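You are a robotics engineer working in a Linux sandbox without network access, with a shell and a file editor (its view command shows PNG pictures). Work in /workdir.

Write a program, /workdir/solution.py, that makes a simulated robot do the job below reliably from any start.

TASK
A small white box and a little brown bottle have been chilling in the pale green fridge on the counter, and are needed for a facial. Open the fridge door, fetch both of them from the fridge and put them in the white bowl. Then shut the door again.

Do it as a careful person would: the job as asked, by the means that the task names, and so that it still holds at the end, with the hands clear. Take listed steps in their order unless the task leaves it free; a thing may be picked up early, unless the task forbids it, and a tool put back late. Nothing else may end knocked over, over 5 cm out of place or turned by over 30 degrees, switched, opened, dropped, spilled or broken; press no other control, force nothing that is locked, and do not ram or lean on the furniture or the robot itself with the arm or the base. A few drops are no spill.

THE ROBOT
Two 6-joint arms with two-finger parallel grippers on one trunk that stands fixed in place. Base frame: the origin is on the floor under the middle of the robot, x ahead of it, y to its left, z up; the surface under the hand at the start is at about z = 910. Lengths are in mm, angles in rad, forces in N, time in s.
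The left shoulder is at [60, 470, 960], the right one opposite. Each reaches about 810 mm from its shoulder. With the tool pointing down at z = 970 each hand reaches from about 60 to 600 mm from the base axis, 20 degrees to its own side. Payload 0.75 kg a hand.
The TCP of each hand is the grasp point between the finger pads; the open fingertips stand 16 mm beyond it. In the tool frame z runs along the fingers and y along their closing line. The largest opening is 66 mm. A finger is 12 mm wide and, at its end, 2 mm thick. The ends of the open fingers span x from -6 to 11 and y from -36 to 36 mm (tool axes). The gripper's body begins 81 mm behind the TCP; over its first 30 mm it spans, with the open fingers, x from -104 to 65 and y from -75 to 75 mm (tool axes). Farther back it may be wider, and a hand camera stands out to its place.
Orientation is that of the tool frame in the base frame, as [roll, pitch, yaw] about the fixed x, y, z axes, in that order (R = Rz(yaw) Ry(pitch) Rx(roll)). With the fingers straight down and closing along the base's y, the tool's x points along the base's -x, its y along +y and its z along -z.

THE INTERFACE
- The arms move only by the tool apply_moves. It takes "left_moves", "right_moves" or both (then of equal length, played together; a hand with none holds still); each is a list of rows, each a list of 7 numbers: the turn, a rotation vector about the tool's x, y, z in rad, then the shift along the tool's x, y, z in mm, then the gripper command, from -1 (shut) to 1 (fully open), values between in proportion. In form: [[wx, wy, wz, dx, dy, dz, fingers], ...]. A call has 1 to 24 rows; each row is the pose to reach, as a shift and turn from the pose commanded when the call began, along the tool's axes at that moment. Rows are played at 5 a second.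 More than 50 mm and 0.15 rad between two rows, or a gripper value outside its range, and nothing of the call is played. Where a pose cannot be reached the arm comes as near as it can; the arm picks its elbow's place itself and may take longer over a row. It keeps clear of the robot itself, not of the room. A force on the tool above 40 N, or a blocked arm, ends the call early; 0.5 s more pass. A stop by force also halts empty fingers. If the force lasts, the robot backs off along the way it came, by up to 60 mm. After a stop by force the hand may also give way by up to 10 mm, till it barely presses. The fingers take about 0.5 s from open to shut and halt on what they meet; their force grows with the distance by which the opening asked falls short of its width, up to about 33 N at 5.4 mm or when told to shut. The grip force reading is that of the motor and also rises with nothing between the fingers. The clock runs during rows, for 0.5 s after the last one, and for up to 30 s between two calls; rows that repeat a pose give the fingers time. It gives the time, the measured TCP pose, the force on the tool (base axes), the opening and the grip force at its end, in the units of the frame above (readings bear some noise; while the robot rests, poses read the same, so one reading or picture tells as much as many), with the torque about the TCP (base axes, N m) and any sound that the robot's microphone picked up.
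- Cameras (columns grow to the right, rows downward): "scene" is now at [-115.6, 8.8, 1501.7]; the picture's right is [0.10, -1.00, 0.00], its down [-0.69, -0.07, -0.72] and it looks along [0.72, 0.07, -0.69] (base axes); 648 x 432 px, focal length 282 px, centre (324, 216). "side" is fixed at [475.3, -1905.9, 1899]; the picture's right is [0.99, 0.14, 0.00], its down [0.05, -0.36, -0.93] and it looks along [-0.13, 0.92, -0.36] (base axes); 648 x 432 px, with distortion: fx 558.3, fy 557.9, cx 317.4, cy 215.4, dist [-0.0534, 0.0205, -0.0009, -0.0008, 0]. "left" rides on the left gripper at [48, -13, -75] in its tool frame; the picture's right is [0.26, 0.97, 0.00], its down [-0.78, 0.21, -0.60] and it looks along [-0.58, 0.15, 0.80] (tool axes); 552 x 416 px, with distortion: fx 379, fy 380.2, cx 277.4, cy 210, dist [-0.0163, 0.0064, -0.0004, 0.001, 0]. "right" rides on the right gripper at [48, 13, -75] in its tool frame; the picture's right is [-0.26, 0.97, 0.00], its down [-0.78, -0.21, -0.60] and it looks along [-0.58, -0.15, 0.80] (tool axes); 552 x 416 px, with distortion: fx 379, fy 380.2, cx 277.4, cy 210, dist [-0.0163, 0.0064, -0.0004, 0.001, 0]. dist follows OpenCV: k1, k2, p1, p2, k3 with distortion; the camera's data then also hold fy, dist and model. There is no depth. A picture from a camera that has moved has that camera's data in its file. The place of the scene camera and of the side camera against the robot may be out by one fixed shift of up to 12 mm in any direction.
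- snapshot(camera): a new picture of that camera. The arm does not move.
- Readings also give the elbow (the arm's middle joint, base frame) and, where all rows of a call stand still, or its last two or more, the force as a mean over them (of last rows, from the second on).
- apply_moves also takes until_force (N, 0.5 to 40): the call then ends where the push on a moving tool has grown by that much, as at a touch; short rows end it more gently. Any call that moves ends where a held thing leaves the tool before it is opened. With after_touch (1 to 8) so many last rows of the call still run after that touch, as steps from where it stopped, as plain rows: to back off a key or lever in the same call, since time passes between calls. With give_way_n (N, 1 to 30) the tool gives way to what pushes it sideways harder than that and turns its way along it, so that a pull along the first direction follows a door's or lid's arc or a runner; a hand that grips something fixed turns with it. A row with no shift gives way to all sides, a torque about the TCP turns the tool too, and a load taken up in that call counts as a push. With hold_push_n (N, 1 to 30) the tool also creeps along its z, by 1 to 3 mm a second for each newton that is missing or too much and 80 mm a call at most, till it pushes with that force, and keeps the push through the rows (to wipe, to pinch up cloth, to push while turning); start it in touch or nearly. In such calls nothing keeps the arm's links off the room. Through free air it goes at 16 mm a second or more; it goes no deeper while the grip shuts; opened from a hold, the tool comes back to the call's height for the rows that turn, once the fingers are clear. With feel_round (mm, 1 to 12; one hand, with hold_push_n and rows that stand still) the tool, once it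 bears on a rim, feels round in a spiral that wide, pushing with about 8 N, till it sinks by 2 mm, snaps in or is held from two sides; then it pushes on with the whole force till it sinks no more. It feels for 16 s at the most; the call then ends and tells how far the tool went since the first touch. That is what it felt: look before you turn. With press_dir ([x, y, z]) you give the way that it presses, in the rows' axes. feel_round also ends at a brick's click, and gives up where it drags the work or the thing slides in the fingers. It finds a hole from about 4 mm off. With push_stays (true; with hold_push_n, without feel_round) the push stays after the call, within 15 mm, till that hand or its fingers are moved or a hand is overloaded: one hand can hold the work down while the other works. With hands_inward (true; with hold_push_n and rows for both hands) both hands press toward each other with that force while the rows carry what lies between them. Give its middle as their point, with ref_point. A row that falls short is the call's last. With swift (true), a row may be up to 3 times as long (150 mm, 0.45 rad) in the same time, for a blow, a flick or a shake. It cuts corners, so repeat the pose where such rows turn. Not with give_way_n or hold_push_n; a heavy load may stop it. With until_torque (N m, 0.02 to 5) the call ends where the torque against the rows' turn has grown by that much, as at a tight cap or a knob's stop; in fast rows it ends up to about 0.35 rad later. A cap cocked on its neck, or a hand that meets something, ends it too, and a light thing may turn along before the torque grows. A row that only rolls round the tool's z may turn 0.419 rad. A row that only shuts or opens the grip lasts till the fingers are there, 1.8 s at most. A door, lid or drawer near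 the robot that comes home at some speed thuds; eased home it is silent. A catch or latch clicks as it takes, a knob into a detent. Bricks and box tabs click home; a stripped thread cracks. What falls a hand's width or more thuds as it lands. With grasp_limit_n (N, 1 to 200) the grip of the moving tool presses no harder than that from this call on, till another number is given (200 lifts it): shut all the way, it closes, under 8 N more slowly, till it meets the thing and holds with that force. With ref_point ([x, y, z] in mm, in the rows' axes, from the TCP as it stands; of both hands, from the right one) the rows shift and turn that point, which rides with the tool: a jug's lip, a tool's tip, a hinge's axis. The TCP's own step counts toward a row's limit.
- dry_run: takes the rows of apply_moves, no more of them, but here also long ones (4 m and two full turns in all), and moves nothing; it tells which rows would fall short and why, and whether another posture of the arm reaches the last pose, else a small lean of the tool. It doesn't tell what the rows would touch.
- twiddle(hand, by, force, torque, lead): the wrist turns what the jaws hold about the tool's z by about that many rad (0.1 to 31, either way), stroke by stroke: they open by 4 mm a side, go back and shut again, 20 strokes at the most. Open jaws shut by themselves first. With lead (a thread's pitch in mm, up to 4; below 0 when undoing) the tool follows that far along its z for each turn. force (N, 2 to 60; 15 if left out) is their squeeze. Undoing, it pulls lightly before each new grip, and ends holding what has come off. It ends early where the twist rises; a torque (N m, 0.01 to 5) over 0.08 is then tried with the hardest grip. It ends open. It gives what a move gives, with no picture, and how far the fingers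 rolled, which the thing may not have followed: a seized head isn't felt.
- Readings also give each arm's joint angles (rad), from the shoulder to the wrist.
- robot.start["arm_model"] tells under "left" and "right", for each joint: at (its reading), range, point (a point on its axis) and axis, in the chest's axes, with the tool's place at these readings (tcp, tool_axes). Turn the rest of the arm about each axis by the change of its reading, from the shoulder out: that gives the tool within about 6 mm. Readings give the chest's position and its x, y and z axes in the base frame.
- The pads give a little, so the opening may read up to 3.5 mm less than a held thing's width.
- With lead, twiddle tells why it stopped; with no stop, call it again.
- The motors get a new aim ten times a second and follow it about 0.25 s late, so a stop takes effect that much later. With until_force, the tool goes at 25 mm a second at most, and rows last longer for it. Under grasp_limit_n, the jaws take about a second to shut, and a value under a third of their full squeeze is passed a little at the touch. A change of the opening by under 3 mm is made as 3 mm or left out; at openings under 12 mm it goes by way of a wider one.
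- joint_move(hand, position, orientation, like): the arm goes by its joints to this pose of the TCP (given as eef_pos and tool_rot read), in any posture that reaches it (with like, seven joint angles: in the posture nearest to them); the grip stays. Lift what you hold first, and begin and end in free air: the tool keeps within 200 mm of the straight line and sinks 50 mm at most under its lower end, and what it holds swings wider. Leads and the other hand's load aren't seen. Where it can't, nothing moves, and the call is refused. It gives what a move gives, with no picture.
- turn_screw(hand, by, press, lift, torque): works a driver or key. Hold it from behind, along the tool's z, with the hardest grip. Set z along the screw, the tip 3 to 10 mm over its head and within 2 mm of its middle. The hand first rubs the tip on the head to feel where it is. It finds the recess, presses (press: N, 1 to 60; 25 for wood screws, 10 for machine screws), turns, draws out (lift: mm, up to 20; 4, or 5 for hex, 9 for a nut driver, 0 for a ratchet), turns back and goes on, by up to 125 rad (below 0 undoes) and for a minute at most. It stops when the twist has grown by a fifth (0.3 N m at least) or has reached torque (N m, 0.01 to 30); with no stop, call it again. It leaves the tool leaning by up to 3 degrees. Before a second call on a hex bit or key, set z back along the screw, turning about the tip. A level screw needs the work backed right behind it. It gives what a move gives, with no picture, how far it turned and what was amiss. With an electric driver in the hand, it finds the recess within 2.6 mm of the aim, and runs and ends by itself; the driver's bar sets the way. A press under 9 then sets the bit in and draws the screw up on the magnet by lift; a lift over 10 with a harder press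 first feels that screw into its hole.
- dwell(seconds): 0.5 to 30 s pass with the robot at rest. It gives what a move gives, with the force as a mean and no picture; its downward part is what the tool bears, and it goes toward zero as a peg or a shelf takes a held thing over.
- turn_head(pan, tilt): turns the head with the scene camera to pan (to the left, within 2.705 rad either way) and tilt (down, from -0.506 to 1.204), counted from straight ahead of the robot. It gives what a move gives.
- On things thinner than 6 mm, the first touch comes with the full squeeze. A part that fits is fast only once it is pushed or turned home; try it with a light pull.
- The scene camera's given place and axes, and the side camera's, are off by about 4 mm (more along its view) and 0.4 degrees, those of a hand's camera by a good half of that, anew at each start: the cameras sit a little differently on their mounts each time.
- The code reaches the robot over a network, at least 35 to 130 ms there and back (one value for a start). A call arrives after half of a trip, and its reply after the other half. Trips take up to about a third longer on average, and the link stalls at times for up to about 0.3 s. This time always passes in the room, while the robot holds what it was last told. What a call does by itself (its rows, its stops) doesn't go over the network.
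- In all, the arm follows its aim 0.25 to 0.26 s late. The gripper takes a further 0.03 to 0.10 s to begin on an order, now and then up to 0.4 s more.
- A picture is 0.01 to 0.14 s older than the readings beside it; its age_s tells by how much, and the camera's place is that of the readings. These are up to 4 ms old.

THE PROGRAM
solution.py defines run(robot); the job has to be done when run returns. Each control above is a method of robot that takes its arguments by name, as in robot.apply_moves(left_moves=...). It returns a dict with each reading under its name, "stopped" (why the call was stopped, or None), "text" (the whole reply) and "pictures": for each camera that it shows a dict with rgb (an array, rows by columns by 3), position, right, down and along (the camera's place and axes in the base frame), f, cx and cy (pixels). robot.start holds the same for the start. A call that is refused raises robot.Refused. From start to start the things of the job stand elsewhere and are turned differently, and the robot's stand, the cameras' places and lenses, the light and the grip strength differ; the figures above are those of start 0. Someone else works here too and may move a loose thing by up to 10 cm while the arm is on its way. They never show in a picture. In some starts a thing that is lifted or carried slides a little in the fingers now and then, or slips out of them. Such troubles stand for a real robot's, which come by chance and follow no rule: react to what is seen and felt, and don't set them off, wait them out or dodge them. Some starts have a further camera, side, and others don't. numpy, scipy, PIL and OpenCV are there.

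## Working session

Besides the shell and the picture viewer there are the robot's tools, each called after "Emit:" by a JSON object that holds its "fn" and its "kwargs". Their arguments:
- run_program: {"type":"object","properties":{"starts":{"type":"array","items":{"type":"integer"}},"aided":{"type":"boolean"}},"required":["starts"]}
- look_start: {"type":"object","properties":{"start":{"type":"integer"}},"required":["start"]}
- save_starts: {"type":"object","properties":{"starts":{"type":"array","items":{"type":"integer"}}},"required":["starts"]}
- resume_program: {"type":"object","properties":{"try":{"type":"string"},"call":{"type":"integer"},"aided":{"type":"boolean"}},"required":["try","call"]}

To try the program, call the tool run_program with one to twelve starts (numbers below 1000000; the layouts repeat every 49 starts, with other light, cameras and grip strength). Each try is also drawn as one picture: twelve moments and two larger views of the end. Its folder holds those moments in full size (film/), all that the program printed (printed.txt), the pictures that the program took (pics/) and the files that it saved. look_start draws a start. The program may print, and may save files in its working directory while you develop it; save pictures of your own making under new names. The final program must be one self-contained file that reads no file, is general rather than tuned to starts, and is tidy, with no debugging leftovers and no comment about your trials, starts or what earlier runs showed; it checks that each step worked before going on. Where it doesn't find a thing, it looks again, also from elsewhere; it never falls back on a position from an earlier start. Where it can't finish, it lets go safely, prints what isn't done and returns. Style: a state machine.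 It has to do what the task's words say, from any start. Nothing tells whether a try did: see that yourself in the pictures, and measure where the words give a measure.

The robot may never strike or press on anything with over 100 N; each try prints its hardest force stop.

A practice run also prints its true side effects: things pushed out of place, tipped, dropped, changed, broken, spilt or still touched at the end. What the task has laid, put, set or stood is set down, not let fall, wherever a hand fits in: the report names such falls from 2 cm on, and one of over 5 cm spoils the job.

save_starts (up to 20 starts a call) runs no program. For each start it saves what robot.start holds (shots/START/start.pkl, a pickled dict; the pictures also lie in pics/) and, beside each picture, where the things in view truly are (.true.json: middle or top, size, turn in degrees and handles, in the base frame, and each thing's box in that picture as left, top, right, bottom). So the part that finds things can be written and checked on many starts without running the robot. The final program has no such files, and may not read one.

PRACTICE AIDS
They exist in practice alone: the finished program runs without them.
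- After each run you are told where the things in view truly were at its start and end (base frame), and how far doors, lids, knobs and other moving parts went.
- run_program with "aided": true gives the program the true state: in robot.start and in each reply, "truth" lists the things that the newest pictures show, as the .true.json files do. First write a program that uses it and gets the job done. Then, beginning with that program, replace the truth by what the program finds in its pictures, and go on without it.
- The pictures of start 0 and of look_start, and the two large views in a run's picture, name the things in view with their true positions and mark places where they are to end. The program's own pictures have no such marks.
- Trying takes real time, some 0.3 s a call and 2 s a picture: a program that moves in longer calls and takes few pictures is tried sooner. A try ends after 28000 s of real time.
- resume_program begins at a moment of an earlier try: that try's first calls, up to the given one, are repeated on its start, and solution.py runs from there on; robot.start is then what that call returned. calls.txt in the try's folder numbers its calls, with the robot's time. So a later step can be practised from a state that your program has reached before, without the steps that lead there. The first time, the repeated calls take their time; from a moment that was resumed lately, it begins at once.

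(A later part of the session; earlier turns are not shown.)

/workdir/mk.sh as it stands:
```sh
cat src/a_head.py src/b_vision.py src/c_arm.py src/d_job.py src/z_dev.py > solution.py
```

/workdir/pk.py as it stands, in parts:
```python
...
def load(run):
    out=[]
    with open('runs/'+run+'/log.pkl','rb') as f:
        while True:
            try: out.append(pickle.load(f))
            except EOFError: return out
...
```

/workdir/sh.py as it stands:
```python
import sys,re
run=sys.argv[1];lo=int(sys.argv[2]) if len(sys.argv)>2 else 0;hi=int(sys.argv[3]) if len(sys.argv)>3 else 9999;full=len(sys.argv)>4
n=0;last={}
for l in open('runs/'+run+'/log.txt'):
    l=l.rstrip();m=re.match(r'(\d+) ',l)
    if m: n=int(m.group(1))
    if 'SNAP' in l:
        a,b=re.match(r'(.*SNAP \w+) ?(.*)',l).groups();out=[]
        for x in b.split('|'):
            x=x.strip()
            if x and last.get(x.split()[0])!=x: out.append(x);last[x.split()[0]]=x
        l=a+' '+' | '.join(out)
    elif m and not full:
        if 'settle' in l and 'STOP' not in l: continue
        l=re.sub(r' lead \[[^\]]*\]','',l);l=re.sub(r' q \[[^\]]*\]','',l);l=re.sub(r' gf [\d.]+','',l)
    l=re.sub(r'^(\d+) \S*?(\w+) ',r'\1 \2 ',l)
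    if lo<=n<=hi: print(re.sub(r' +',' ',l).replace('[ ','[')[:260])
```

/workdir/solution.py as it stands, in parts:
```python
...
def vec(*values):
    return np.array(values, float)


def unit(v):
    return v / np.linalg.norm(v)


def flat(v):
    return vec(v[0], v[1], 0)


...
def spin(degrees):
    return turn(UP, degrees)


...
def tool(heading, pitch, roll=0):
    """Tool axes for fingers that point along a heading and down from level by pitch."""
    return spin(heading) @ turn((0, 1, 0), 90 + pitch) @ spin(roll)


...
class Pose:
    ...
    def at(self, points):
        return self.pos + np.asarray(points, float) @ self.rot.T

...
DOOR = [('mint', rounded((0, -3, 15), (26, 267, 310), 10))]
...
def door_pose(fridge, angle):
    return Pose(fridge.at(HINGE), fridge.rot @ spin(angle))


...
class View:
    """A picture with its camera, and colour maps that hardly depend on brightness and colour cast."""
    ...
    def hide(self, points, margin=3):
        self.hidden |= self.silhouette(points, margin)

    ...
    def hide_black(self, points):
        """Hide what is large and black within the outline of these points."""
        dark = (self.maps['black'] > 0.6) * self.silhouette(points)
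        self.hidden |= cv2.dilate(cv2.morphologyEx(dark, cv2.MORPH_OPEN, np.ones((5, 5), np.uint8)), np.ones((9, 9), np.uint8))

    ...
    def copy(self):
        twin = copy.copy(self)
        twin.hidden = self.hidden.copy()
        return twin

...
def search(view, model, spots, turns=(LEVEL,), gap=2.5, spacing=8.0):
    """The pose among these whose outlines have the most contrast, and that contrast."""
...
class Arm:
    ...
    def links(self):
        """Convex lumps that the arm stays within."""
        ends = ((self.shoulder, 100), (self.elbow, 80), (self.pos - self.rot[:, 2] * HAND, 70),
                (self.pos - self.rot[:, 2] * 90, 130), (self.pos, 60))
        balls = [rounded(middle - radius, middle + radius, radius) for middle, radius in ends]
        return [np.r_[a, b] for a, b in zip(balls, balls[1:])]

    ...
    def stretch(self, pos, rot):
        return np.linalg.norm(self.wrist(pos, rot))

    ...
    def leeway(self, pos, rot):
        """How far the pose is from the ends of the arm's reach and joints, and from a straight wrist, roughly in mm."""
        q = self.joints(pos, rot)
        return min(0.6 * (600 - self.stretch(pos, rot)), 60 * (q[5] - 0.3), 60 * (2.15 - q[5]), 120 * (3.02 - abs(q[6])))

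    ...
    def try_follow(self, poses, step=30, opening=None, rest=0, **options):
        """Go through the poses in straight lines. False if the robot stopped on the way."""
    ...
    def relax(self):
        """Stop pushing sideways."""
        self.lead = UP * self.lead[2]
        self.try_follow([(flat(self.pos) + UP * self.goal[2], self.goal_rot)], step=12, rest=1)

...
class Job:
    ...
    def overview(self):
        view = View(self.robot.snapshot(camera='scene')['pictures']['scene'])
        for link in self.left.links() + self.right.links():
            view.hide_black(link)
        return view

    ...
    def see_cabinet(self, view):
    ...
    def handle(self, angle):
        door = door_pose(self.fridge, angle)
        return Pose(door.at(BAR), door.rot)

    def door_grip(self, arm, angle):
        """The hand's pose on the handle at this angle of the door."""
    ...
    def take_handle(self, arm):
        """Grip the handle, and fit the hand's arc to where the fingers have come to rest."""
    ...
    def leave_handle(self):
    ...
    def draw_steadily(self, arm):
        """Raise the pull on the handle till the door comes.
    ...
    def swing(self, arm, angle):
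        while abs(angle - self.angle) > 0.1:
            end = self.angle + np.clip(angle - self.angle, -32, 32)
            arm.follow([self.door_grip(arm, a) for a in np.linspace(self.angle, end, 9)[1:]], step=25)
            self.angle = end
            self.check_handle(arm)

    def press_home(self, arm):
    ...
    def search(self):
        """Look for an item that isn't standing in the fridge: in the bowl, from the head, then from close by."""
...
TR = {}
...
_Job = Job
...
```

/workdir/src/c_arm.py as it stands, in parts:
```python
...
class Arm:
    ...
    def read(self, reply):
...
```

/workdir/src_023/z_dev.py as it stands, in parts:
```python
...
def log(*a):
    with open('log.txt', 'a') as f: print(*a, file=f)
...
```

```bash
cd /workdir && python3 sh.py 025_start20 10 85 | grep -v "travel\|joint_move\|far look" | sed 's/STOP.*/STOP/' | cut -c1-170
```

```text
== clear_way
 lack -127.8
== open_door
12 sight_handle r t14 at [255.5 7.5 1073.6] err [2.7 -3.5 -1.4] F [-1.8 -17.4 -5.5] w 65.9
13 look SNAP right fridge [670, 0, 1065] -90.0
 handle far [7.6 20.8 23.7] q0.83
14 sight_handle r t17 at [378.2 85.6 1082.2] err [-2.3 -2.1 -0.9] F [-7.5 -21.3 -3.1] w 65.9
16 look SNAP right 
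 handle near [17.8 18. 21.4] q0.89 shift [9.6 15.1 0. ]
17 sight_handle r t19 at [418.7 99. 1071.6] err [1.3 0.6 -1.2] F [-9.9 -22.4 -2.2] w 65.9
18 look SNAP right 
 handle near [15.3 17.1 18.1] q0.76 shift [9.6 15.1 0. ]
19 take_handle r t21 at [448.6 112.3 1062.2] err [0.5 -0.4 -1.5] F [-12.1 -25.6 -3. ] w 32.0
20 take_handle r t22 at [469.2 125.1 1055.3] err [-0.8 2.2 -2. ] F [-14.7 -28.7 -1.9] w 32.0
21 grip r t23 at [472.9 122.8 1055.1] err [2.9 -0.1 -2.2] F [-10.8 -20.4 0. ] w 8.6
 anchor [2.9 -0.1 0. ] shift [12.5 15. 0. ] angle 0.0
23 hold_fridge l t29 at [578.5 95.5 1246.8] err [4.6 -3.1 -13.2] F [13.9 -7.9 13.3] w 0.0
24 hold_fridge l t34 at [569.2 100.1 1245.2] err [-4.7 1.5 -14.8] F [14.7 -7. 24.9] w 0.0
25 draw_steadily r t34 at [473.2 122.9 1055.1] err [1.4 1.7 -2.2] F [10.4 26.4 8.9] w 8.3
 advance -0.3 R 27.6 T -6.6 draw 2.0 swivel 0.0
26 draw_steadily r t35 at [473.2 123.1 1055.1] err [5.6 -1.8 -2.2] F [1. 2.8 2.9] w 8.3
 advance -0.3 R 2.9 T -0.8 draw 1.3 swivel 0.4
27 draw_steadily r t36 at [472.8 122.9 1055.2] err [6.2 -0.6 -2.1] F [12. 19.9 6.3] w 8.3
 advance 0.1 R 23.2 T -1.5 draw 3.0 swivel 0.4
28 draw_steadily r t37 at [472.7 122.8 1055.2] err [10.7 -3.9 -2.1] F [0.5 -9.7 0.4] w 8.3
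 advance 0.2 R -7.7 T 6.0 draw 3.0 swivel 0.9
29 draw_steadily r t38 at [472.4 122.9 1055.3] err [11.7 -1.7 -2. ] F [2.1 4.3 0.4] w 8.3 STOP
 advance 0.5 R 4.7 T -0.7 draw 5.5 swivel 0.9
30 draw_steadily r t39 at [472.4 122.7 1055.2] err [10.9 -3.1 -2.1] F [20.6 34.1 4.4] w 8.3
 advance 0.5 R 39.8 T -2.6 draw 4.0 swivel 0.9
31 draw_steadily r t39 at [472.1 122.6 1055. ] err [14.6 -7.3 -2.3] F [3.7 6.8 0.2] w 8.3 STOP
 advance 0.8 R 7.7 T -0.9 draw 2.8 swivel 1.3
32 draw_steadily r t40 at [472.2 122.6 1054.9] err [13.9 -8.5 -2.4] F [-0.5 -18. -6.1] w 8.3
 advance 0.7 R -15.1 T 9.9 draw 1.3 swivel 1.3
33 draw_steadily r t41 at [472.1 122.5 1055. ] err [15.1 -6.5 -2.3] F [2.9 5.5 0.6] w 8.3 STOP
 advance 0.8 R 6.2 T -0.8 draw 3.8 swivel 1.3
34 draw_steadily r t42 at [472. 122.5 1055. ] err [14.2 -7.8 -2.3] F [12.2 8.4 -1.9] w 8.3
 advance 0.9 R 13.9 T 5.2 draw 2.3 swivel 1.3
35 draw_steadily r t43 at [472. 122.4 1055. ] err [15.1 -6.5 -2.3] F [3.8 7.7 -0.4] w 8.3 STOP
 advance 0.9 R 8.5 T -1.3 draw 4.0 swivel 1.3
36 draw_steadily r t44 at [471.9 122.4 1055. ] err [14.2 -7.7 -2.3] F [10.3 4. -1.8] w 8.3
 advance 1.0 R 9.2 T 6.2 draw 2.5 swivel 1.3
37 draw_steadily r t45 at [471.9 122.3 1054.9] err [15.5 -5.9 -2.4] F [22.3 31.1 3.2] w 8.3
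 advance 1.0 R 38.3 T 0.5 draw 4.8 swivel 1.3
38 draw_steadily r t45 at [471.6 122.2 1055. ] err [19.7 -9.3 -2.3] F [3.4 6.3 0.1] w 8.3 STOP
 advance 1.3 R 7.1 T -0.8 draw 4.5 swivel 1.8
39 draw_steadily r t46 at [471.6 122.2 1055. ] err [18.8 -10.5 -2.3] F [9.8 1.5 -4.1] w 8.3
 advance 1.3 R 6.8 T 7.2 draw 3.0 swivel 1.8
40 draw_steadily r t47 at [471.3 121.8 1055.1] err [19.9 -8.9 -2.2] F [2.1 3. -1.1] w 8.3 STOP
 advance 1.6 R 3.7 T 0.0 draw 5.5 swivel 1.8
41 draw_steadily r t48 at [471.2 121.9 1055.1] err [19. -10. -2.2] F [11.5 5.1 -1.8] w 8.3
 advance 1.7 R 10.8 T 6.5 draw 4.0 swivel 1.8
42 draw_steadily r t49 at [471.2 121.8 1055.2] err [20.2 -8.3 -2.1] F [2.2 5.4 0.4] w 8.3 STOP
 advance 1.7 R 5.7 T -1.3 draw 6.1 swivel 1.8
43 draw_steadily r t50 at [471. 121.7 1055.2] err [19.1 -9.7 -2.1] F [3.2 5.2 0.3] w 8.3 STOP
 advance 1.9 R 6.1 T -0.3 draw 4.6 swivel 1.8
44 draw_steadily r t51 at [471. 121.6 1055.1] err [18.3 -11. -2.2] F [3.1 -17.1 -6.4] w 8.3
 advance 1.9 R -12.3 T 12.3 draw 3.1 swivel 1.8
45 draw_steadily r t52 at [467.3 119. 1054.7] err [20.4 -7.3 -2.6] F [3.1 6. 0. ] w 8.6 STOP
46 draw_steadily r t54 at [465.7 118. 1054.6] err [21.6 -3. -2.7] F [-8.2 -24.5 -6. ] w 8.3 STOP
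47 unlatch r t55 at [462.5 114.8 1054.5] err [23. -1.8 -2.8] F [-14.4 -32.5 -6.7] w 8.3 STOP
48 overview SNAP scene door [508, -4, 1070] -0.0 | fridge [665, 1, 1065] -88.0
 see_bowl [358.2 316.9 910. ] q1.00 s0.70
 see_cabinet [644. -2.3 910. ] 2.3 q0.60 s0.33
 slid 0.2 came 10.4
49 swing r t56 at [463.3 115.7 1054. ] err [-9.6 -7.1 -3.3] F [10.8 27. 6. ] w 8.6 STOP
!! open_door: the right arm was stopped: stopped in row 5 (right hand): the force on the tool passed its limit at 40 N (the readings are from after the stop); the command
== regain_door
50 release_fridge l t58 at [456.1 218.2 1348.2] err [-6.5 5. -21.8] F [12.5 -7.7 12.2] w 0.0
52 relax r t61 at [463.1 115.6 1054.1] err [-0.2 -0.1 4.9] F [8.7 21.2 3.4] w 8.3
53 grip r t62 at [459.8 117.7 1052.7] err [-3.5 2. 3.5] F [3.7 13.2 2.7] w 36.2
54 leave_handle r t66 at [302.3 -66.6 1150.4] err [1.6 -0.3 3.4] F [6.5 16.2 4.1] w 36.5
58 overview SNAP scene door [508, -3, 1070] 0.0 | fridge [665, 2, 1065] -88.0
 see_door [490.3 -138.8 910. ] 2.4 q0.71 s0.50
 see_cabinet [644.4 -1.2 910. ] 1.9 q0.72 s0.39
== clear_way
 lack -134.0
== open_door
60 sight_handle r t74 at [258. 12.6 1070.9] err [1.3 -5.9 -4.1] F [-1.6 -18.4 -4.3] w 65.9
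61 look SNAP right 
 handle far [6.2 19.7 20.6] q0.92
62 sight_handle r t76 at [369.1 77.7 1076.9] err [-1.2 -2.2 -6.7] F [-7.3 -20.4 -2.2] w 65.9
64 look SNAP right 
 handle near [17. 19.1 21.6] q0.92 shift [7.6 15.8 0. ]
65 sight_handle r t79 at [405.6 91.9 1071.9] err [-1. -0.5 -1.2] F [-9.8 -22.4 -2.5] w 65.9
66 look SNAP right 
 handle near [9.9 15.3 10.6] q0.79 shift [8. 14.6 0. ]
67 take_handle r t80 at [436.8 106.5 1064. ] err [-0.7 0.8 0.1] F [-10.7 -24.1 -2.8] w 32.0
68 take_handle r t81 at [457.9 116.7 1054.9] err [-1.4 0.7 -2.4] F [-13.2 -27.2 -2.5] w 32.0
69 grip r t83 at [460.8 115.8 1054.9] err [1.5 -0.2 -2.4] F [-11.5 -24.9 1.1] w 9.6
 anchor [1.5 -0.3 0. ] shift [9.5 14.4 0. ] angle 0.5
71 hold_fridge l t87 at [574.9 97.7 1248.7] err [8.3 1. -11.3] F [13.7 -7.4 11.7] w 0.0
72 hold_fridge l t92 at [563.8 103.5 1244.5] err [-2.8 6.8 -15.5] F [15.8 -6.8 30. ] w 0.0
73 tug r t93 at [460.5 115.5 1055.4] err [21.1 -11.2 -1.9] F [3. -24.6 -0.2] w 9.3
74 unlatch r t94 at [453.7 114.6 1055.1] err [24. 5.9 -2.2] F [-11. -25.9 -5.8] w 9.0 STOP
75 overview SNAP scene door [504, -2, 1070] 1.6
 see_bowl [358.1 316.8 910. ] q1.00 s0.70
 see_cabinet [643.3 -1.3 910. ] 1.9 q0.60 s0.34
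 slid 0.3 came 7.1
76 swing r t96 at [461.6 116.2 1055.3] err [-1.3 0.1 -2. ] F [4.7 9. 2.7] w 9.0 STOP
!! open_door: the right arm was stopped: stopped in row 8 (right hand): the force on the tool passed its limit at 40 N (the readings are from after the stop); the command
== regain_door
77 release_fridge l t98 at [449.9 222. 1341.9] err [-6.5 9.6 -28.1] F [11.8 -7.5 12.8] w 0.0
79 relax r t101 at [461.5 116.2 1055.3] err [-0.1 0. 9.4] F [2.1 7.1 2.2] w 9.0
80 grip r t102 at [460.1 117. 1054.6] err [-1.5 0.8 8.7] F [-1.2 1. -0.1] w 35.8
81 leave_handle r t106 at [299.3 -63.6 1145.9] err [1.3 1.1 5. ] F [5.5 16.1 1.9] w 35.8
85 overview SNAP scene door [507, -2, 1070] 0.0
 see_door [489.8 -137.7 910. ] 2.3 q0.71 s0.50
 see_cabinet [643.1 -0.6 910. ] 1.9 q0.72 s0.38
== clear_way
 lack -132.7
== open_door
```

```bash
cd /workdir && python3 - <<'EOF'
import glob,re
for d in sorted(glob.glob('runs/019*')+glob.glob('runs/02[045]_*')):
    L=open(d+'/log.txt').read()
    fr=re.findall(r'fridge \[(\d+), (-?\d+), \d+\] (\S+)',L)
    dr=re.findall(r'door \[(\d+), (-?\d+), \d+\] (\S+)',L)
    adv=re.findall(r'advance (\S+)',L)
    ph=re.findall(r'press_home (\w) .*? F \[\s*(\S+)\s+(\S+)',L)
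    print(d[5:],dr[0][:2],'->',dr[-1],'open k',len(adv),'close',ph[0][0] if ph else '',len(ph),' '.join('%.0f,%.0f'%(float(a),float(b)) for _,a,b in ph[-3:]),'stops',len(re.findall('(?:draw_stea|unlatch|press_home|swing).*STOP',L)))
EOF
sed -n '/def unlatch/,/def hold_fridge/p' src_019/d_job.py
```

```text
019_start1 ('513', '1') -> ('512', '-22', '0.0') open k 8 close r 6 -8,-14 -5,-5 -19,-21 stops 0
019_start10 ('463', '-149') -> ('461', '-146', '0.0') open k 6 close r 1 -7,-13 stops 0
019_start2 ('463', '-49') -> ('462', '-53', '0.0') open k 7 close r 5 -8,-19 -9,-16 -6,-12 stops 0
019_start26 ('563', '51') -> ('562', '52', '0.0') open k 10 close l 5 -2,3 -6,5 -13,4 stops 0
019_start29 ('513', '-99') -> ('510', '-94', '0.0') open k 7 close r 3 -7,-17 -6,-17 -5,-12 stops 0
019_start3 ('463', '-49') -> ('462', '-60', '0.0') open k 7 close r 6 -8,-14 -6,-14 -17,-24 stops 0
019_start4 ('513', '51') -> ('516', '21', '0.0') open k 12 close r 4 -9,-20 -8,-19 -0,-6 stops 0
019_start46 ('463', '-49') -> ('461', '-55', '0.0') open k 7 close r 4 -10,-18 -9,-18 -9,-16 stops 0
019_start48 ('563', '51') -> ('563', '51', '0.0') open k 0 close  0  stops 0
019_start5 ('463', '-49') -> ('462', '-51', '0.0') open k 7 close r 4 -5,-16 -4,-17 1,-5 stops 0
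019_start6 ('463', '-49') -> ('463', '-55', '0.0') open k 6 close r 5 -6,-17 -7,-15 -16,-25 stops 0
019_start7 ('463', '-49') -> ('459', '-56', '0.0') open k 8 close r 4 -7,-19 -5,-18 -6,-14 stops 0
020_start10 ('463', '-149') -> ('461', '-145', '0.0') open k 7 close r 1 -5,-9 stops 0
020_start15 ('513', '-49') -> ('516', '-54', '0.0') open k 8 close r 7 -9,-10 -11,-13 -14,-15 stops 0
020_start2 ('463', '-49') -> ('462', '-52', '0.0') open k 7 close r 6 -10,-14 -10,-12 -12,-16 stops 0
020_start4 ('513', '51') -> ('469', '191', '0.0') open k 20 close  0  stops 3
020_start44 ('513', '-99') -> ('512', '-101', '0.0') open k 8 close r 6 -11,-14 -11,-11 -16,-17 stops 0
020_start46 ('463', '-49') -> ('462', '-53', '0.0') open k 7 close r 4 -8,-21 -7,-20 -11,-21 stops 0
020_start48 ('563', '51') -> ('563', '51', '0.0') open k 10 close l 5 -4,5 -6,5 -10,4 stops 0
020_start5 ('463', '-49') -> ('461', '-45', '0.0') open k 7 close r 5 -5,-14 0,-4 -16,-24 stops 0
020_start57 ('563', '51') -> ('561', '54', '0.0') open k 10 close l 6 -8,3 -10,4 -0,-2 stops 0
020_start7 ('463', '-49') -> ('460', '-51', '0.0') open k 8 close r 4 -6,-19 -5,-18 -10,-19 stops 0
020_start85 ('563', '51') -> ('562', '51', '0.0') open k 9 close l 4 1,-1 -6,6 5,1 stops 0
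020_start89 ('563', '51') -> ('562', '49', '0.0') open k 10 close l 4 -3,4 -5,5 -1,4 stops 0
024_start0 ('463', '-49') -> ('461', '-49', '0.0') open k 13 close r 6 -6,-19 -5,-19 -2,-10 stops 0
024_start1 ('513', '1') -> ('508', '2', '0.0') open k 14 close r 4 -8,-17 -6,-15 -8,-17 stops 0
024_start11 ('463', '-49') -> ('462', '-46', '0.0') open k 12 close r 4 -5,-19 -4,-18 -11,-20 stops 0
024_start13 ('463', '-49') -> ('469', '-19', '10.3') open k 13 close r 13 -7,-20 -30,-4 -37,-14 stops 2
024_start2 ('463', '-49') -> ('462', '-51', '0.0') open k 12 close r 6 -9,-16 -9,-13 -15,-21 stops 0
024_start22 ('463', '-49') -> ('462', '-52', '0.0') open k 11 close r 3 -8,-18 -8,-19 -9,-18 stops 0
024_start3 ('463', '-49') -> ('462', '-47', '0.0') open k 13 close r 6 -8,-14 -2,-10 -17,-24 stops 0
024_start9 ('513', '1') -> ('366', '-138', '97.8') open k 13 close  0  stops 0
025_start0 ('463', '-49') -> ('463', '-48', '0.0') open k 12 close r 6 -8,-19 -8,-18 -17,-26 stops 0
025_start12 ('463', '-49') -> ('466', '6', '12.8') open k 11 close r 26 -27,-13 -30,-21 -32,-22 stops 2
025_start13 ('463', '-49') -> ('317', '-182', '95.5') open k 12 close  0  stops 0
025_start14 ('513', '-49') -> ('365', '-201', '94.6') open k 14 close  0  stops 0
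025_start18 ('513', '1') -> ('510', '-8', '0.0') open k 20 close r 7 -13,-25 -15,-21 -20,-28 stops 1
025_start20 ('513', '1') -> ('502', '5', '0.0') open k 40 close  0  stops 22
025_start23 ('563', '1') -> ('563', '-1', '0.0') open k 14 close r 6 -12,-11 -14,-10 -9,-5 stops 0
025_start9 ('513', '1') -> ('367', '-137', '97.4') open k 14 close  0  stops 0
    def unlatch(self, arm):
        """Pull the door off its catch. False if the fridge would rather slide."""
        start, out, soft = arm.pos.copy(), -self.fridge.rot[:, 0], self.soft_way(arm)
        pos, rot = self.door_grip(arm, self.angle)
        for k in range(1, 12):
            arm.try_follow([(pos + soft * 6.5 * k + out * (4 + 1.2 * k), rot)])
            log('   advance %.1f T %.1f' % ((arm.pos - start) @ out, -arm.force @ soft))
            if arm.stopped or (arm.pos - start) @ out > 9 + 0.5 * k:
                break
        for self.angle, part in ((4, 0.6), (6, 0.3), (8, 0)):
            pos, rot = self.door_grip(arm, self.angle)
            arm.try_follow([(pos + soft * 6.5 * k * part, rot)], step=8)
            log('   advance %.1f T %.1f' % ((arm.pos - start) @ out, -arm.force @ soft))
        self.check_handle(arm)
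        view, before = self.overview(), self.fridge
        self.see_bowl(view)
        self.see_cabinet(view)
        slid, self.fridge = abs(before.local(self.fridge.pos)[1]), before
        log('   slid %.1f' % slid)
        return (arm.pos - start) @ out > 25 and slid < 9

    def hold_fridge(self, arm):
```

```bash
cd /workdir && cat > x5.py <<'EOF'

class Job(Job):
    def open_door(self):
        arm = self.left
        self.take_handle(arm)
        for mode in ('steady', 'tug', 'swift'):
            self.overview(); f0 = np.array(TR['door']['centre']); start = arm.pos.copy()
            pos, rot = self.door_grip(arm, 0)
            way = unit(flat(self.handle(0).pos - self.fridge.pos))
            if mode == 'steady': self.draw_steadily(arm)
            elif mode == 'tug': arm.try_follow([(pos + way * 24, rot)], step=48)
            else: arm.try_follow([(pos + way * 14, rot)], step=48)
            st = arm.stopped
            self.overview(); a1 = TR['door'].get('now')
            arm.try_follow([self.door_grip(arm, 8)], step=8); self.angle = 8.0
            self.overview(); a2 = TR['door'].get('now')
            arm.heard_click = False
            self.swing(arm, 6); self.press_home(arm); arm.relax()
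            self.overview()
            log('RESULT', mode, a1, a2, 'stop' if st else '', 'click', arm.heard_click, 'door moved', np.array(TR['door']['centre']) - f0, TR['door'].get('now'))
        self.leave_handle()
        return None
EOF
sh mk.sh && cat x5.py >> solution.py && python3 -c "import solution"; python3 - <<'EOF'
import json,glob,os,collections
r=collections.defaultdict(list)
for s in range(49):
    t=json.load(open(glob.glob(f'shots/{s}/pics/*scene.true.json')[0]))
    t=t if isinstance(t,list) else t.get('things',t)
    d=[x for x in t if x['name']=='skincare fridge door']
    r[tuple(round(c) for c in d[0]['centre'][:2]) if d else None].append(s)
for k,v in r.items(): print(k,v)
EOF
```

```text
(463, -49) [0, 2, 3, 5, 6, 7, 11, 12, 13, 21, 22, 24, 27, 28, 30, 32, 34, 35, 37, 41, 42, 43, 45, 46]
(513, 1) [1, 9, 16, 18, 20, 25, 31, 33, 38, 47]
(513, 51) [4]
(563, 51) [8, 26, 36, 40, 48]
(463, -149) [10]
(513, -49) [14, 15]
(563, 1) [17, 23, 39]
(463, 51) [19]
(513, -99) [29, 44]
```

Emit:
{"fn": "run_program", "kwargs": {"starts": [4,20,18,10,44,12,16,19], "aided": true}}

```text
start 4: the program ran to its end; ended at 79 s after 86 calls; force stops 1, the hardest at 40 N; side effects: none; picture: runs/026_start4/film.png
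truly, at the start (base frame, mm): skincare fridge door middle [513.0, 51.0, 1070.0], turned to 0.0 degrees (shut 0.0, open 115.0); manicure soak bowl middle [412.0, 376.0, 938.0], turned 51.0 degrees; jade roller middle [600.0, 333.0, 918.0], turned 180.0 degrees; skincare fridge middle [670.0, 50.0, 1065.0], turned -90.0 degrees; cooling globe middle [450.0, 510.0, 972.0], turned 90.0 degrees; jade roller stone middle [600.0, 395.0, 921.0], turned to 1.6 degrees (shut 0.0, open 360.0)
truly, at the end (base frame, mm): skincare fridge door middle [551.0, 76.0, 1070.0], turned to 0.0 degrees (shut 0.0, open 115.0); manicure soak bowl middle [412.0, 376.0, 938.0], turned 51.0 degrees; cooling globe middle [450.0, 510.0, 972.0], turned 90.0 degrees; coconut oil bottle middle [480.0, 610.0, 979.0], turned -90.0 degrees; cooling globe middle [570.0, 510.0, 972.0], turned 90.0 degrees; almond oil bottle middle [480.0, 710.0, 979.0], turned -90.0 degrees; jade roller stone middle [600.0, 395.0, 921.0], turned to 1.6 degrees (shut 0.0, open 360.0)
truly, parts that move: skincare fridge door turns from 0 (shut) to 115 (open) degrees: 0 at the start, 0 to 8.3 on the way, 0 at the end; jade roller stone turns from 0 (shut) to 360 (open) degrees: 1.6 at the start, 1.6 to 1.6 on the way, 1.6 at the end; massage oil warmer power switch turns from -10 (shut) to 10 (open) degrees: -10 at the start, -10 to -10 on the way, -10 at the end

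start 20: the program ran to its end; ended at 69 s after 78 calls; force stops 2, the hardest at 40 N; side effects: none; picture: runs/026_start20/film.png
truly, at the start (base frame, mm): skincare fridge door middle [513.0, 1.0, 1070.0], turned to 0.0 degrees (shut 0.0, open 115.0); manicure soak bowl middle [365.0, 318.0, 938.0], turned -35.0 degrees; cooling globe middle [450.0, 460.0, 972.0], turned 90.0 degrees; jade roller middle [600.0, 283.0, 918.0], turned 180.0 degrees
truly, at the end (base frame, mm): skincare fridge door middle [512.0, 1.0, 1070.0], turned to 0.0 degrees (shut 0.0, open 115.0); manicure soak bowl middle [365.0, 318.0, 938.0], turned -35.0 degrees; cooling globe middle [450.0, 460.0, 972.0], turned 90.0 degrees; coconut oil bottle middle [480.0, 560.0, 979.0], turned -90.0 degrees; almond oil bottle middle [480.0, 660.0, 979.0], turned -90.0 degrees; cooling globe middle [570.0, 460.0, 972.0], turned 90.0 degrees; jade roller stone middle [600.0, 345.0, 921.0], turned to 1.6 degrees (shut 0.0, open 360.0)
truly, parts that move: skincare fridge door turns from 0 (shut) to 115 (open) degrees: 0 at the start, 0 to 9.6 on the way, 0 at the end; jade roller stone turns from 0 (shut) to 360 (open) degrees: 1.6 at the start, 1.6 to 1.6 on the way, 1.6 at the end

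start 18: the program ran to its end; ended at 71 s after 74 calls; force stops 2, the hardest at 40 N; side effects: none; picture: runs/026_start18/film.png
truly, at the start (base frame, mm): skincare fridge door middle [513.0, 1.0, 1070.0], turned to 0.0 degrees (shut 0.0, open 115.0); manicure soak bowl middle [384.0, 222.0, 938.0], turned 166.0 degrees; skincare fridge middle [670.0, 0.0, 1065.0], turned -90.0 degrees
truly, at the end (base frame, mm): skincare fridge door middle [512.0, 1.0, 1070.0], turned to 0.0 degrees (shut 0.0, open 115.0); manicure soak bowl middle [384.0, 222.0, 938.0], turned 166.0 degrees; cooling globe middle [450.0, 460.0, 972.0], turned 90.0 degrees; coconut oil bottle middle [480.0, 560.0, 979.0], turned -90.0 degrees; almond oil bottle middle [480.0, 660.0, 979.0], turned -90.0 degrees; cooling globe middle [570.0, 460.0, 972.0], turned 90.0 degrees; jade roller stone middle [600.0, 345.0, 921.0], turned to 1.6 degrees (shut 0.0, open 360.0)
truly, parts that move: skincare fridge door turns from 0 (shut) to 115 (open) degrees: 0 at the start, 0 to 8.7 on the way, 0 at the end; jade roller stone turns from 0 (shut) to 360 (open) degrees: 1.6 at the start, 1.6 to 1.6 on the way, 1.6 at the end

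start 10: the program ran to its end; ended at 71 s after 74 calls; force stops 2, the hardest at 40 N; side effects: none; picture: runs/026_start10/film.png
truly, at the start (base frame, mm): skincare fridge door middle [463.0, -149.0, 1070.0], turned to 0.0 degrees (shut 0.0, open 115.0); manicure soak bowl middle [345.0, 131.0, 938.0], turned 146.0 degrees; almond oil bottle middle [430.0, 510.0, 979.0], turned -90.0 degrees; coconut oil bottle middle [430.0, 410.0, 979.0], turned -90.0 degrees; cooling globe middle [400.0, 310.0, 972.0], turned 90.0 degrees; teal wax pot middle [400.0, 630.0, 954.0], turned 90.0 degrees; skincare fridge power switch middle [530.0, -289.0, 960.0], turned to -10.0 degrees (shut -10.0, open 10.0); cooling globe middle [520.0, 310.0, 972.0], turned 90.0 degrees; skincare fridge middle [620.0, -150.0, 1065.0], turned -90.0 degrees; massage oil warmer power switch middle [626.0, 455.0, 945.0], turned to -10.0 degrees (shut -10.0, open 10.0); massage oil warmer middle [680.0, 450.0, 965.0], turned -90.0 degrees
truly, at the end (base frame, mm): skincare fridge door middle [459.0, -146.0, 1070.0], turned to 0.0 degrees (shut 0.0, open 115.0); manicure soak bowl middle [345.0, 131.0, 938.0], turned 146.0 degrees; coconut oil bottle middle [430.0, 410.0, 979.0], turned -90.0 degrees; almond oil bottle middle [430.0, 510.0, 979.0], turned -90.0 degrees; cooling globe middle [400.0, 310.0, 972.0], turned 90.0 degrees; teal wax pot middle [400.0, 630.0, 954.0], turned 90.0 degrees; cooling globe middle [520.0, 310.0, 972.0], turned 90.0 degrees; massage oil warmer power switch middle [626.0, 455.0, 945.0], turned to -10.0 degrees (shut -10.0, open 10.0)
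truly, parts that move: skincare fridge door turns from 0 (shut) to 115 (open) degrees: 0 at the start, 0 to 8.8 on the way, 0 at the end; skincare fridge power switch turns from -10 (shut) to 10 (open) degrees: -10 at the start, -10 to -10 on the way, -10 at the end; massage oil warmer power switch turns from -10 (shut) to 10 (open) degrees: -10 at the start, -10 to -10 on the way, -10 at the end; jade roller stone turns from 0 (shut) to 360 (open) degrees: 1.6 at the start, 1.6 to 1.6 on the way, 1.6 at the end

start 44: the program ran to its end; ended at 71 s after 76 calls; force stops 2, the hardest at 40 N; side effects: none; picture: runs/026_start44/film.png
truly, at the start (base frame, mm): skincare fridge door middle [513.0, -99.0, 1070.0], turned to 0.0 degrees (shut 0.0, open 115.0); manicure soak bowl middle [376.0, 141.0, 938.0], turned -4.0 degrees; coconut oil bottle middle [480.0, 460.0, 979.0], turned -90.0 degrees; almond oil bottle middle [480.0, 560.0, 979.0], turned -90.0 degrees; cooling globe middle [450.0, 360.0, 972.0], turned 90.0 degrees; teal wax pot middle [450.0, 680.0, 954.0], turned 90.0 degrees; cooling globe middle [570.0, 360.0, 972.0], turned 90.0 degrees; skincare fridge middle [670.0, -100.0, 1065.0], turned -90.0 degrees; massage oil warmer power switch middle [676.0, 505.0, 945.0], turned to -10.0 degrees (shut -10.0, open 10.0); jade roller stone middle [600.0, 245.0, 921.0], turned to 1.6 degrees (shut 0.0, open 360.0)
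truly, at the end (base frame, mm): skincare fridge door middle [512.0, -98.0, 1070.0], turned to 0.0 degrees (shut 0.0, open 115.0); manicure soak bowl middle [376.0, 141.0, 938.0], turned -4.0 degrees; coconut oil bottle middle [480.0, 460.0, 979.0], turned -90.0 degrees; cooling globe middle [450.0, 360.0, 972.0], turned 90.0 degrees; almond oil bottle middle [480.0, 560.0, 979.0], turned -90.0 degrees; teal wax pot middle [450.0, 680.0, 954.0], turned 90.0 degrees; cooling globe middle [570.0, 360.0, 972.0], turned 90.0 degrees
truly, parts that move: skincare fridge door turns from 0 (shut) to 115 (open) degrees: 0 at the start, 0 to 8.2 on the way, 0 at the end; massage oil warmer power switch turns from -10 (shut) to 10 (open) degrees: -10 at the start, -10 to -10 on the way, -10 at the end; jade roller stone turns from 0 (shut) to 360 (open) degrees: 1.6 at the start, 1.6 to 1.6 on the way, 1.6 at the end

start 12: the program ran to its end; ended at 71 s after 71 calls; force stops 2, the hardest at 40 N; side effects: none; picture: runs/026_start12/film.png
truly, at the start (base frame, mm): skincare fridge door middle [463.0, -49.0, 1070.0], turned to 0.0 degrees (shut 0.0, open 115.0); manicure soak bowl middle [350.0, 212.0, 938.0], turned -34.0 degrees; skincare fridge middle [620.0, -50.0, 1065.0], turned -90.0 degrees; cooling globe middle [400.0, 410.0, 972.0], turned 90.0 degrees; jade roller middle [550.0, 233.0, 918.0], turned 180.0 degrees; jade roller stone middle [550.0, 295.0, 921.0], turned to 1.6 degrees (shut 0.0, open 360.0)
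truly, at the end (base frame, mm): skincare fridge door middle [462.0, -49.0, 1070.0], turned to 0.0 degrees (shut 0.0, open 115.0); manicure soak bowl middle [350.0, 212.0, 938.0], turned -34.0 degrees; coconut oil bottle middle [430.0, 510.0, 979.0], turned -90.0 degrees; cooling globe middle [400.0, 410.0, 972.0], turned 90.0 degrees; almond oil bottle middle [430.0, 610.0, 979.0], turned -90.0 degrees; cooling globe middle [520.0, 410.0, 972.0], turned 90.0 degrees; teal wax pot middle [400.0, 730.0, 954.0], turned 90.0 degrees; jade roller stone middle [550.0, 295.0, 921.0], turned to 1.6 degrees (shut 0.0, open 360.0)
truly, parts that move: skincare fridge door turns from 0 (shut) to 115 (open) degrees: 0 at the start, 0 to 9.5 on the way, 0 at the end; jade roller stone turns from 0 (shut) to 360 (open) degrees: 1.6 at the start, 1.6 to 1.6 on the way, 1.6 at the end; massage oil warmer power switch turns from -10 (shut) to 10 (open) degrees: -10 at the start, -10 to -10 on the way, -10 at the end

start 16: the program ran to its end; ended at 74 s after 74 calls; force stops 2, the hardest at 40 N; side effects: none; picture: runs/026_start16/film.png
truly, at the start (base frame, mm): skincare fridge door middle [513.0, 1.0, 1070.0], turned to 0.0 degrees (shut 0.0, open 115.0); manicure soak bowl middle [454.0, 329.0, 938.0], turned -149.0 degrees; skincare fridge middle [670.0, 0.0, 1065.0], turned -90.0 degrees; jade roller middle [600.0, 283.0, 918.0], turned 180.0 degrees
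truly, at the end (base frame, mm): skincare fridge door middle [512.0, 1.0, 1070.0], turned to 0.0 degrees (shut 0.0, open 115.0); manicure soak bowl middle [454.0, 329.0, 938.0], turned -149.0 degrees; cooling globe middle [450.0, 460.0, 972.0], turned 90.0 degrees; coconut oil bottle middle [480.0, 560.0, 979.0], turned -90.0 degrees; almond oil bottle middle [480.0, 660.0, 979.0], turned -90.0 degrees; cooling globe middle [570.0, 460.0, 972.0], turned 90.0 degrees; jade roller stone middle [600.0, 345.0, 921.0], turned to 1.6 degrees (shut 0.0, open 360.0)
truly, parts that move: skincare fridge door turns from 0 (shut) to 115 (open) degrees: 0 at the start, 0 to 8.8 on the way, 0 at the end; jade roller stone turns from 0 (shut) to 360 (open) degrees: 1.6 at the start, 1.6 to 1.6 on the way, 1.6 at the end; massage oil warmer power switch turns from -10 (shut) to 10 (open) degrees: -10 at the start, -10 to -10 on the way, -10 at the end

start 19: the program ran to its end; ended at 69 s after 74 calls; force stops 2, the hardest at 40 N; side effects: none; picture: runs/026_start19/film.png
truly, at the start (base frame, mm): skincare fridge door middle [463.0, 51.0, 1070.0], turned to 0.0 degrees (shut 0.0, open 115.0); manicure soak bowl middle [385.0, 372.0, 938.0], turned 128.0 degrees; skincare fridge middle [620.0, 50.0, 1065.0], turned -90.0 degrees; jade roller middle [550.0, 333.0, 918.0], turned 180.0 degrees; cooling globe middle [400.0, 510.0, 972.0], turned 90.0 degrees; jade roller stone middle [550.0, 395.0, 921.0], turned to 1.6 degrees (shut 0.0, open 360.0)
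truly, at the end (base frame, mm): skincare fridge door middle [462.0, 52.0, 1070.0], turned to 0.0 degrees (shut 0.0, open 115.0); manicure soak bowl middle [385.0, 372.0, 938.0], turned 128.0 degrees; cooling globe middle [400.0, 510.0, 972.0], turned 90.0 degrees; coconut oil bottle middle [430.0, 610.0, 979.0], turned -90.0 degrees; cooling globe middle [520.0, 510.0, 972.0], turned 90.0 degrees; almond oil bottle middle [430.0, 710.0, 979.0], turned -90.0 degrees; jade roller stone middle [550.0, 395.0, 921.0], turned to 1.6 degrees (shut 0.0, open 360.0); jade roller middle [550.0, 333.0, 918.0], turned 180.0 degrees
truly, parts that move: skincare fridge door turns from 0 (shut) to 115 (open) degrees: 0 at the start, 0 to 9.7 on the way, 0 at the end; jade roller stone turns from 0 (shut) to 360 (open) degrees: 1.6 at the start, 1.6 to 1.6 on the way, 1.6 at the end; massage oil warmer power switch turns from -10 (shut) to 10 (open) degrees: -10 at the start, -10 to -10 on the way, -10 at the end
```

```bash
cd /workdir && for s in 4 20 18 10 44 12 16 19; do echo "# $s maxR $(grep advance runs/026_start$s/log.txt | awk '{print $4}' | sort -n | tail -1) n $(grep -c advance runs/026_start$s/log.txt)"; grep RESULT runs/026_start$s/log.txt; done; python3 sh.py 026_start4 19 88 | sed 's/STOP.*/STOP/' | cut -c1-150 | grep -v "draw_stea"
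```

```text
# 4 maxR 32.5 n 14
RESULT steady 6.7 8.3  click True door moved [-1.  0.  0.] 0.1
RESULT tug 1.4 7.0 stop click True door moved [1. 0. 0.] -0.0
RESULT swift 0.1 0.1  click False door moved [35. 22.  1.] -0.0
# 20 maxR 32.3 n 14
RESULT steady 7.1 8.8  click True door moved [-1.  0.  0.] 0.0
RESULT tug 2.0 8.0 stop click True door moved [0. 0. 0.] -0.0
RESULT swift 0.1 9.6 stop click True door moved [0. 0. 0.] -0.0
# 18 maxR 35.1 n 13
RESULT steady 6.8 8.5  click True door moved [0. 0. 0.] 0.0
RESULT tug 2.3 7.5 stop click True door moved [-1.  0.  0.] -0.0
RESULT swift 0.1 8.7 stop click True door moved [-1.  1.  0.] 0.1
# 10 maxR 36.6 n 13
RESULT steady 6.4 8.1  click True door moved [0. 0. 0.] -0.0
RESULT tug 1.5 6.8 stop click True door moved [-3.  1.  0.] -0.0
RESULT swift 0.0 8.8 stop click True door moved [-1.  1.  0.] -0.0
# 44 maxR 37.5 n 13
RESULT steady 6.9 8.0  click True door moved [0. 0. 0.] -0.0
RESULT tug 2.3 7.1 stop click True door moved [-1.  1.  0.] -0.0
RESULT swift 1.2 8.2 stop click True door moved [0. 0. 0.] -0.0
# 12 maxR 27.9 n 10
RESULT steady 6.7 8.6  click True door moved [0. 0. 0.] -0.0
RESULT tug 2.1 7.7 stop click True door moved [0. 0. 0.] -0.0
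RESULT swift 0.1 9.5 stop click True door moved [-1.  1.  0.] 0.0
# 16 maxR 30.9 n 12
RESULT steady 7.0 8.8  click True door moved [0. 0. 0.] 0.0
RESULT tug 1.8 8.6 stop click True door moved [-1.  0.  0.] -0.0
RESULT swift 1.7 8.2 stop click True door moved [0. 0. 0.] -0.0
# 19 maxR 25.5 n 10
RESULT steady 7.0 8.7  click True door moved [-1.  0.  0.] 0.0
RESULT tug 2.4 7.8 stop click True door moved [0. 0. 0.] -0.0
RESULT swift 0.1 9.7 stop click True door moved [0. 0. 0.] 0.0
19 look SNAP left 
 handle near [-10.3 0.2 -1.3] q0.76 shift [-16.1 0.5 0. ]
20 take_handle l t23 at [436.6 159.7 1062.7] err [-1.1 -0. -1. ] F [-9.9 10.2 -0.9] w 31.9
21 take_handle l t24 at [460.1 156.3 1056.1] err [-1.5 0. -1.2] F [-10.2 10.6 -1.5] w 31.9
22 grip l t25 at [462.2 158. 1056. ] err [0.6 1.7 -1.3] F [-9.9 7.3 1.1] w 11.8
 anchor [0.5 1.7 0. ] shift [-15.5 2.2 0. ] angle 0.0
23 overview SNAP scene door [513, 51, 1070] -0.0
 advance 0.2 R 10.4 T 4.2 draw 2.0 swivel 0.0
 advance 0.3 R 14.5 T 2.4 draw 3.6 swivel 0.0
 advance 0.5 R 20.1 T 3.4 draw 4.8 swivel -0.2
 advance 0.6 R 19.6 T -0.2 draw 5.2 swivel -0.4
 advance 1.0 R 26.0 T 1.5 draw 6.0 swivel -0.5
 advance 1.0 R 22.0 T -2.3 draw 5.9 swivel -0.7
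 advance 1.1 R 25.4 T -3.6 draw 6.7 swivel -0.9
 advance 1.7 R 32.5 T -4.8 draw 7.2 swivel -1.1
 advance 1.9 R 29.1 T -4.3 draw 6.8 swivel -1.3
 advance 2.0 R 30.2 T -8.4 draw 7.2 swivel -1.4
 advance 2.5 R 29.3 T -7.1 draw 7.6 swivel -1.6
 advance 8.3 R 12.1 T -2.5 draw 8.3 swivel -1.8
 advance 11.4 R 11.3 T -1.7 draw 10.8 swivel -1.8
 advance 14.7 R 13.3 T 1.0 draw 13.3 swivel -1.8
40 overview SNAP scene door [497, 51, 1070] 6.7
41 open_door l t38 at [427.1 151.1 1056.1] err [-1.7 -0.6 -1.2] F [-3.4 9.4 0.2] w 11.8
42 overview SNAP scene door [493, 51, 1070] 8.3
43 swing l t41 at [435. 153.2 1056.2] err [-2. -0.5 -1.1] F [-4.6 3.9 0.2] w 11.8
44 press_home l t42 at [441. 154.5 1056.3] err [-2.3 -0.5 -1. ] F [-1.4 -0.1 1.8] w 11.8
45 press_home l t42 at [447.1 155.6 1056.3] err [-1.2 -0.4 -1. ] F [-1.8 1.6 1.8] w 11.8
46 press_home l t43 at [452.6 157. 1056.3] err [-0.7 0.2 -1. ] F [-0.9 -1.1 1.9] w 11.8
47 press_home l t44 at [460.2 158.2 1056.6] err [-0.3 -0.6 -0.7] F [8.8 -0.4 -0.2] w 11.8 heard: click
48 relax l t45 at [460.9 158.3 1056.5] err [0.7 0.1 -0.8] F [2.6 1. 0. ] w 11.8
49 overview SNAP scene door [512, 51, 1070] 0.1
RESULT steady 6.7 8.3 click True door moved [-1. 0. 0.] 0.1
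50 overview SNAP scene 
51 open_door l t46 at [453.5 157.8 1056. ] err [12.3 -11.9 -1.3] F [-8. 7.8 -1.3] w 11.8 STOP
52 overview SNAP scene door [509, 51, 1070] 1.4
53 open_door l t48 at [431.5 152.5 1056.4] err [2.7 0.8 -0.9] F [-5.9 11.8 -8.6] w 11.8
54 overview SNAP scene door [496, 51, 1070] 7.0
55 swing l t50 at [440.4 154.4 1056.4] err [3.4 0.7 -0.9] F [-3.4 1. -4.4] w 11.8
56 press_home l t51 at [447.1 155.7 1056.3] err [3.8 0.7 -1. ] F [-2.4 0.7 -4.4] w 11.8
57 press_home l t52 at [451.6 156.8 1056.6] err [3.3 0.8 -0.7] F [-4.9 1.2 -5.6] w 11.8
58 press_home l t52 at [459.3 158.2 1056.5] err [6. 1.4 -0.8] F [8.5 -1.8 -7.2] w 11.8 heard: click
59 relax l t53 at [460.4 158.1 1056.5] err [1.1 -0.1 -0.8] F [-12. 8.5 -7.8] w 11.8
60 overview SNAP scene door [513, 51, 1070] -0.0
RESULT tug 1.4 7.0 stop click True door moved [1. 0. 0.] -0.0
61 overview SNAP scene 
62 open_door l t54 at [459.2 158.5 1056.4] err [9.2 -6.3 -0.9] F [23.2 -26.1 -2.9] w 11.8
63 overview SNAP scene door [512, 51, 1070] 0.1
64 open_door l t56 at [438.4 157.9 1056.5] err [9.6 6.2 -0.8] F [6. 10.1 -9.6] w 11.8
65 overview SNAP scene door [497, 53, 1070] 0.1 | fridge [654, 60, 1065] -87.0
66 swing l t58 at [439.7 157.3 1056.3] err [2.7 3.6 -1. ] F [-11.2 0. -0.5] w 11.8
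67 press_home l t59 at [443.5 155.4 1056.3] err [0.2 0.4 -1. ] F [-13.8 -0.5 -2.9] w 11.8
68 press_home l t60 at [448.7 154.7 1056.3] err [0.4 -1.3 -1. ] F [-14.5 -1.8 -1.4] w 11.8
69 press_home l t60 at [453.7 155.7 1056.2] err [0.4 -1.1 -1.1] F [-11.8 -1.5 -0.9] w 11.8
70 press_home l t61 at [460.5 158.2 1056.3] err [0. -0.6 -1. ] F [-14.8 3. -1.2] w 11.8
71 press_home l t62 at [465.9 159.4 1056.3] err [-1.8 -1.3 -1. ] F [-20.6 7.7 -3.4] w 11.8
72 press_home l t63 at [474.6 165.5 1056.5] err [-0.2 3. -0.8] F [-20.3 11.7 -2.7] w 11.8
73 press_home l t64 at [481.8 168.7 1056.3] err [-0.2 4.5 -1. ] F [-25.3 18.5 -4.5] w 11.8
74 press_home l t64 at [489.7 171.1 1056.6] err [0.5 5.3 -0.7] F [-24.3 17.8 -6.4] w 11.8
75 press_home l t65 at [496.5 173.3 1056.5] err [0.5 6.1 -0.8] F [-27.2 17.8 -5.6] w 11.8
76 press_home l t66 at [498.9 174.7 1056.3] err [0.8 6.2 -1. ] F [-28.3 21.4 -4.6] w 11.8
77 press_home l t67 at [501.2 176.6 1056.3] err [1.1 6.8 -1. ] F [-28.5 21. -5.2] w 11.8
78 press_home l t68 at [503.4 178. 1056.6] err [1.2 7. -0.7] F [-25.3 17.6 -4.4] w 11.8
79 press_home l t68 at [505.5 179.7 1056.7] err [1.2 7.4 -0.6] F [-27.9 21.2 -6. ] w 11.8
80 relax l t69 at [510.1 184. 1056.9] err [4.6 4.3 -0.4] F [-9.7 3.7 -0.6] w 11.8
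81 overview SNAP scene door [548, 73, 1071] -0.0 | fridge [705, 54, 1065] -96.0
RESULT swift 0.1 0.1 click False door moved [35. 22. 1.] -0.0
82 relax l t70 at [514. 188.3 1056.5] err [3.9 4.3 -0.8] F [-12.3 4.2 -1.6] w 11.8
83 grip l t72 at [514.7 185.6 1059.5] err [4.6 1.6 2.2] F [-3.4 0.7 -2. ] w 35.7
84 leave_handle l t74 at [431. 200.1 1147.7] err [6.1 -1.4 -2.9] F [1.4 0.8 -8.3] w 35.7
85 travel l t79 at [265.2 450.1 1201.7] err [5.2 0.1 1.7] F [1.1 -1. -9.2] w 35.7
```

```bash
cd /workdir && sh mk.sh && cat > t29.py <<'EOF'
import pickle,numpy as np
import solution as S, pk
S.log=lambda *a:None
class R: start=pickle.load(open('shots/0/start.pkl','rb')); Refused=Exception
j=S._Job(R)
for f in ((620,-50),(670,0),(670,50),(720,50),(620,-150),(670,-50),(720,0),(620,50),(670,-100)):
    j.fridge=S.Pose(S.vec(*f,910)); h=j.handle(0).at(S.GRIP_ON_BAR)
    print(f,'right (20,20) %.0f'%j.right.stretch(h,S.tool(20,20)),'used %.0f'%j.right.stretch(*j.door_grip(j.right,0)),'at28 %.0f'%j.right.stretch(*j.door_grip(j.right,28)),
      'left0 %.0f lee %.0f'%(j.left.stretch(*j.door_grip(j.left,0)),j.left.leeway(*j.door_grip(j.left,0))),'left28 %.0f lee %.0f'%(j.left.stretch(*j.door_grip(j.left,28)),j.left.leeway(*j.door_grip(j.left,28))))
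import re
for s in (4,20,18,10,44,12,16,19):
    run='026_start%d'%s; L=[x for x in pk.load(run) if x[1]=='scene']
    f=[float(v) for v in re.search(r'fridge \[\s*(\S+)\s+(\S+)\s+\S+\s*\] (\S+)',open('runs/'+run+'/log.txt').read().split('   fridge',1)[1].join(['fridge',''])).groups()]
    out=[]
    for k in range(3):
        res=[]
        for tag,cam,d in (L[2+4*k],L[4+4*k]):
            v=S.View(d['pictures']['scene'])
            for side in ('left','right'):
                a=getattr(j,side); a.pos,a.rot=d['arms'][side][:2]; q=np.array(d['arms'][side][3]); 
                a.elbow=a.shoulder+S.Rotation.from_euler('ZY',(-a.sign*q[0],q[1]+S.CRANK)).apply(S.UP*S.UPPER_ARM)
                for l in a.links(): v.hide_black(l)
            j.fridge=S.Pose(S.vec(f[0],f[1],910),S.spin(f[2])); j.angle=8
            v.hide(S.door_pose(j.fridge,0).at(S.DOOR[0][1]))
            ok=j.see_cabinet(v); res.append((ok,j.fridge))
        out.append('%s%s %s %.1f'%('y' if res[0][0] else 'n','y' if res[1][0] else 'n',(res[1][1].pos-res[0][1].pos)[:2],res[1][1].yaw-res[0][1].yaw))
    print(s,' | '.join(out))
EOF
python3 t29.py
```

```text
(620, -50) right (20,20) 528 used 527 at28 450 left0 445 lee 40 left28 516 lee 34
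(670, 0) right (20,20) 591 used 571 at28 499 left0 426 lee 31 left28 478 lee 43
(670, 50) right (20,20) 635 used 576 at28 524 left0 388 lee 27 left28 433 lee 45
(720, 50) right (20,20) 655 used 600 at28 544 left0 418 lee 21 left28 448 lee 51
(620, -150) right (20,20) 442 used 442 at28 369 left0 533 lee 40 left28 612 lee -7
(670, -50) right (20,20) 547 used 547 at28 466 left0 466 lee 34 left28 525 lee 40
(720, 0) right (20,20) 612 used 567 at28 508 left0 454 lee 25 left28 492 lee 48
(620, 50) right (20,20) 618 used 567 at28 513 left0 362 lee 33 left28 422 lee 39
(670, -100) right (20,20) 506 used 505 at28 426 left0 508 lee 37 left28 572 lee 17
4 yy [ 0.3 -0.5] -0.2 | yy [0.1 0.9] -0.7 | yy [-16.5   7.2] 4.0
20 yy [-0.5  0.2] -0.0 | yy [-0.6 -0.4] -0.1 | yy [ 0.2 -0.1] -0.3
18 yy [-0.   0.1] -0.1 | yy [-0.9 -0.5] -0.2 | yy [-1.1 -0.4] 0.4
10 yy [0.  0.1] 0.1 | yy [-2.4 -1.4] -1.1 | yy [-0.9  0.2] -0.2
44 yy [-0.2  0. ] -0.1 | yy [0.6 0. ] -0.4 | yy [-0.8 -0.1] 0.0
12 nn [0. 0.] 0.0 | nn [0. 0.] 0.0 | nn [0. 0.] 0.0
16 yy [-0.   0.1] 0.1 | yy [-0.4 -0.3] -0.1 | yy [-0.2 -0. ] 0.1
19 yy [-0.5  0.1] 0.1 | yy [-0.4  0.2] 0.2 | yy [-0.3 -0. ] 0.3
```

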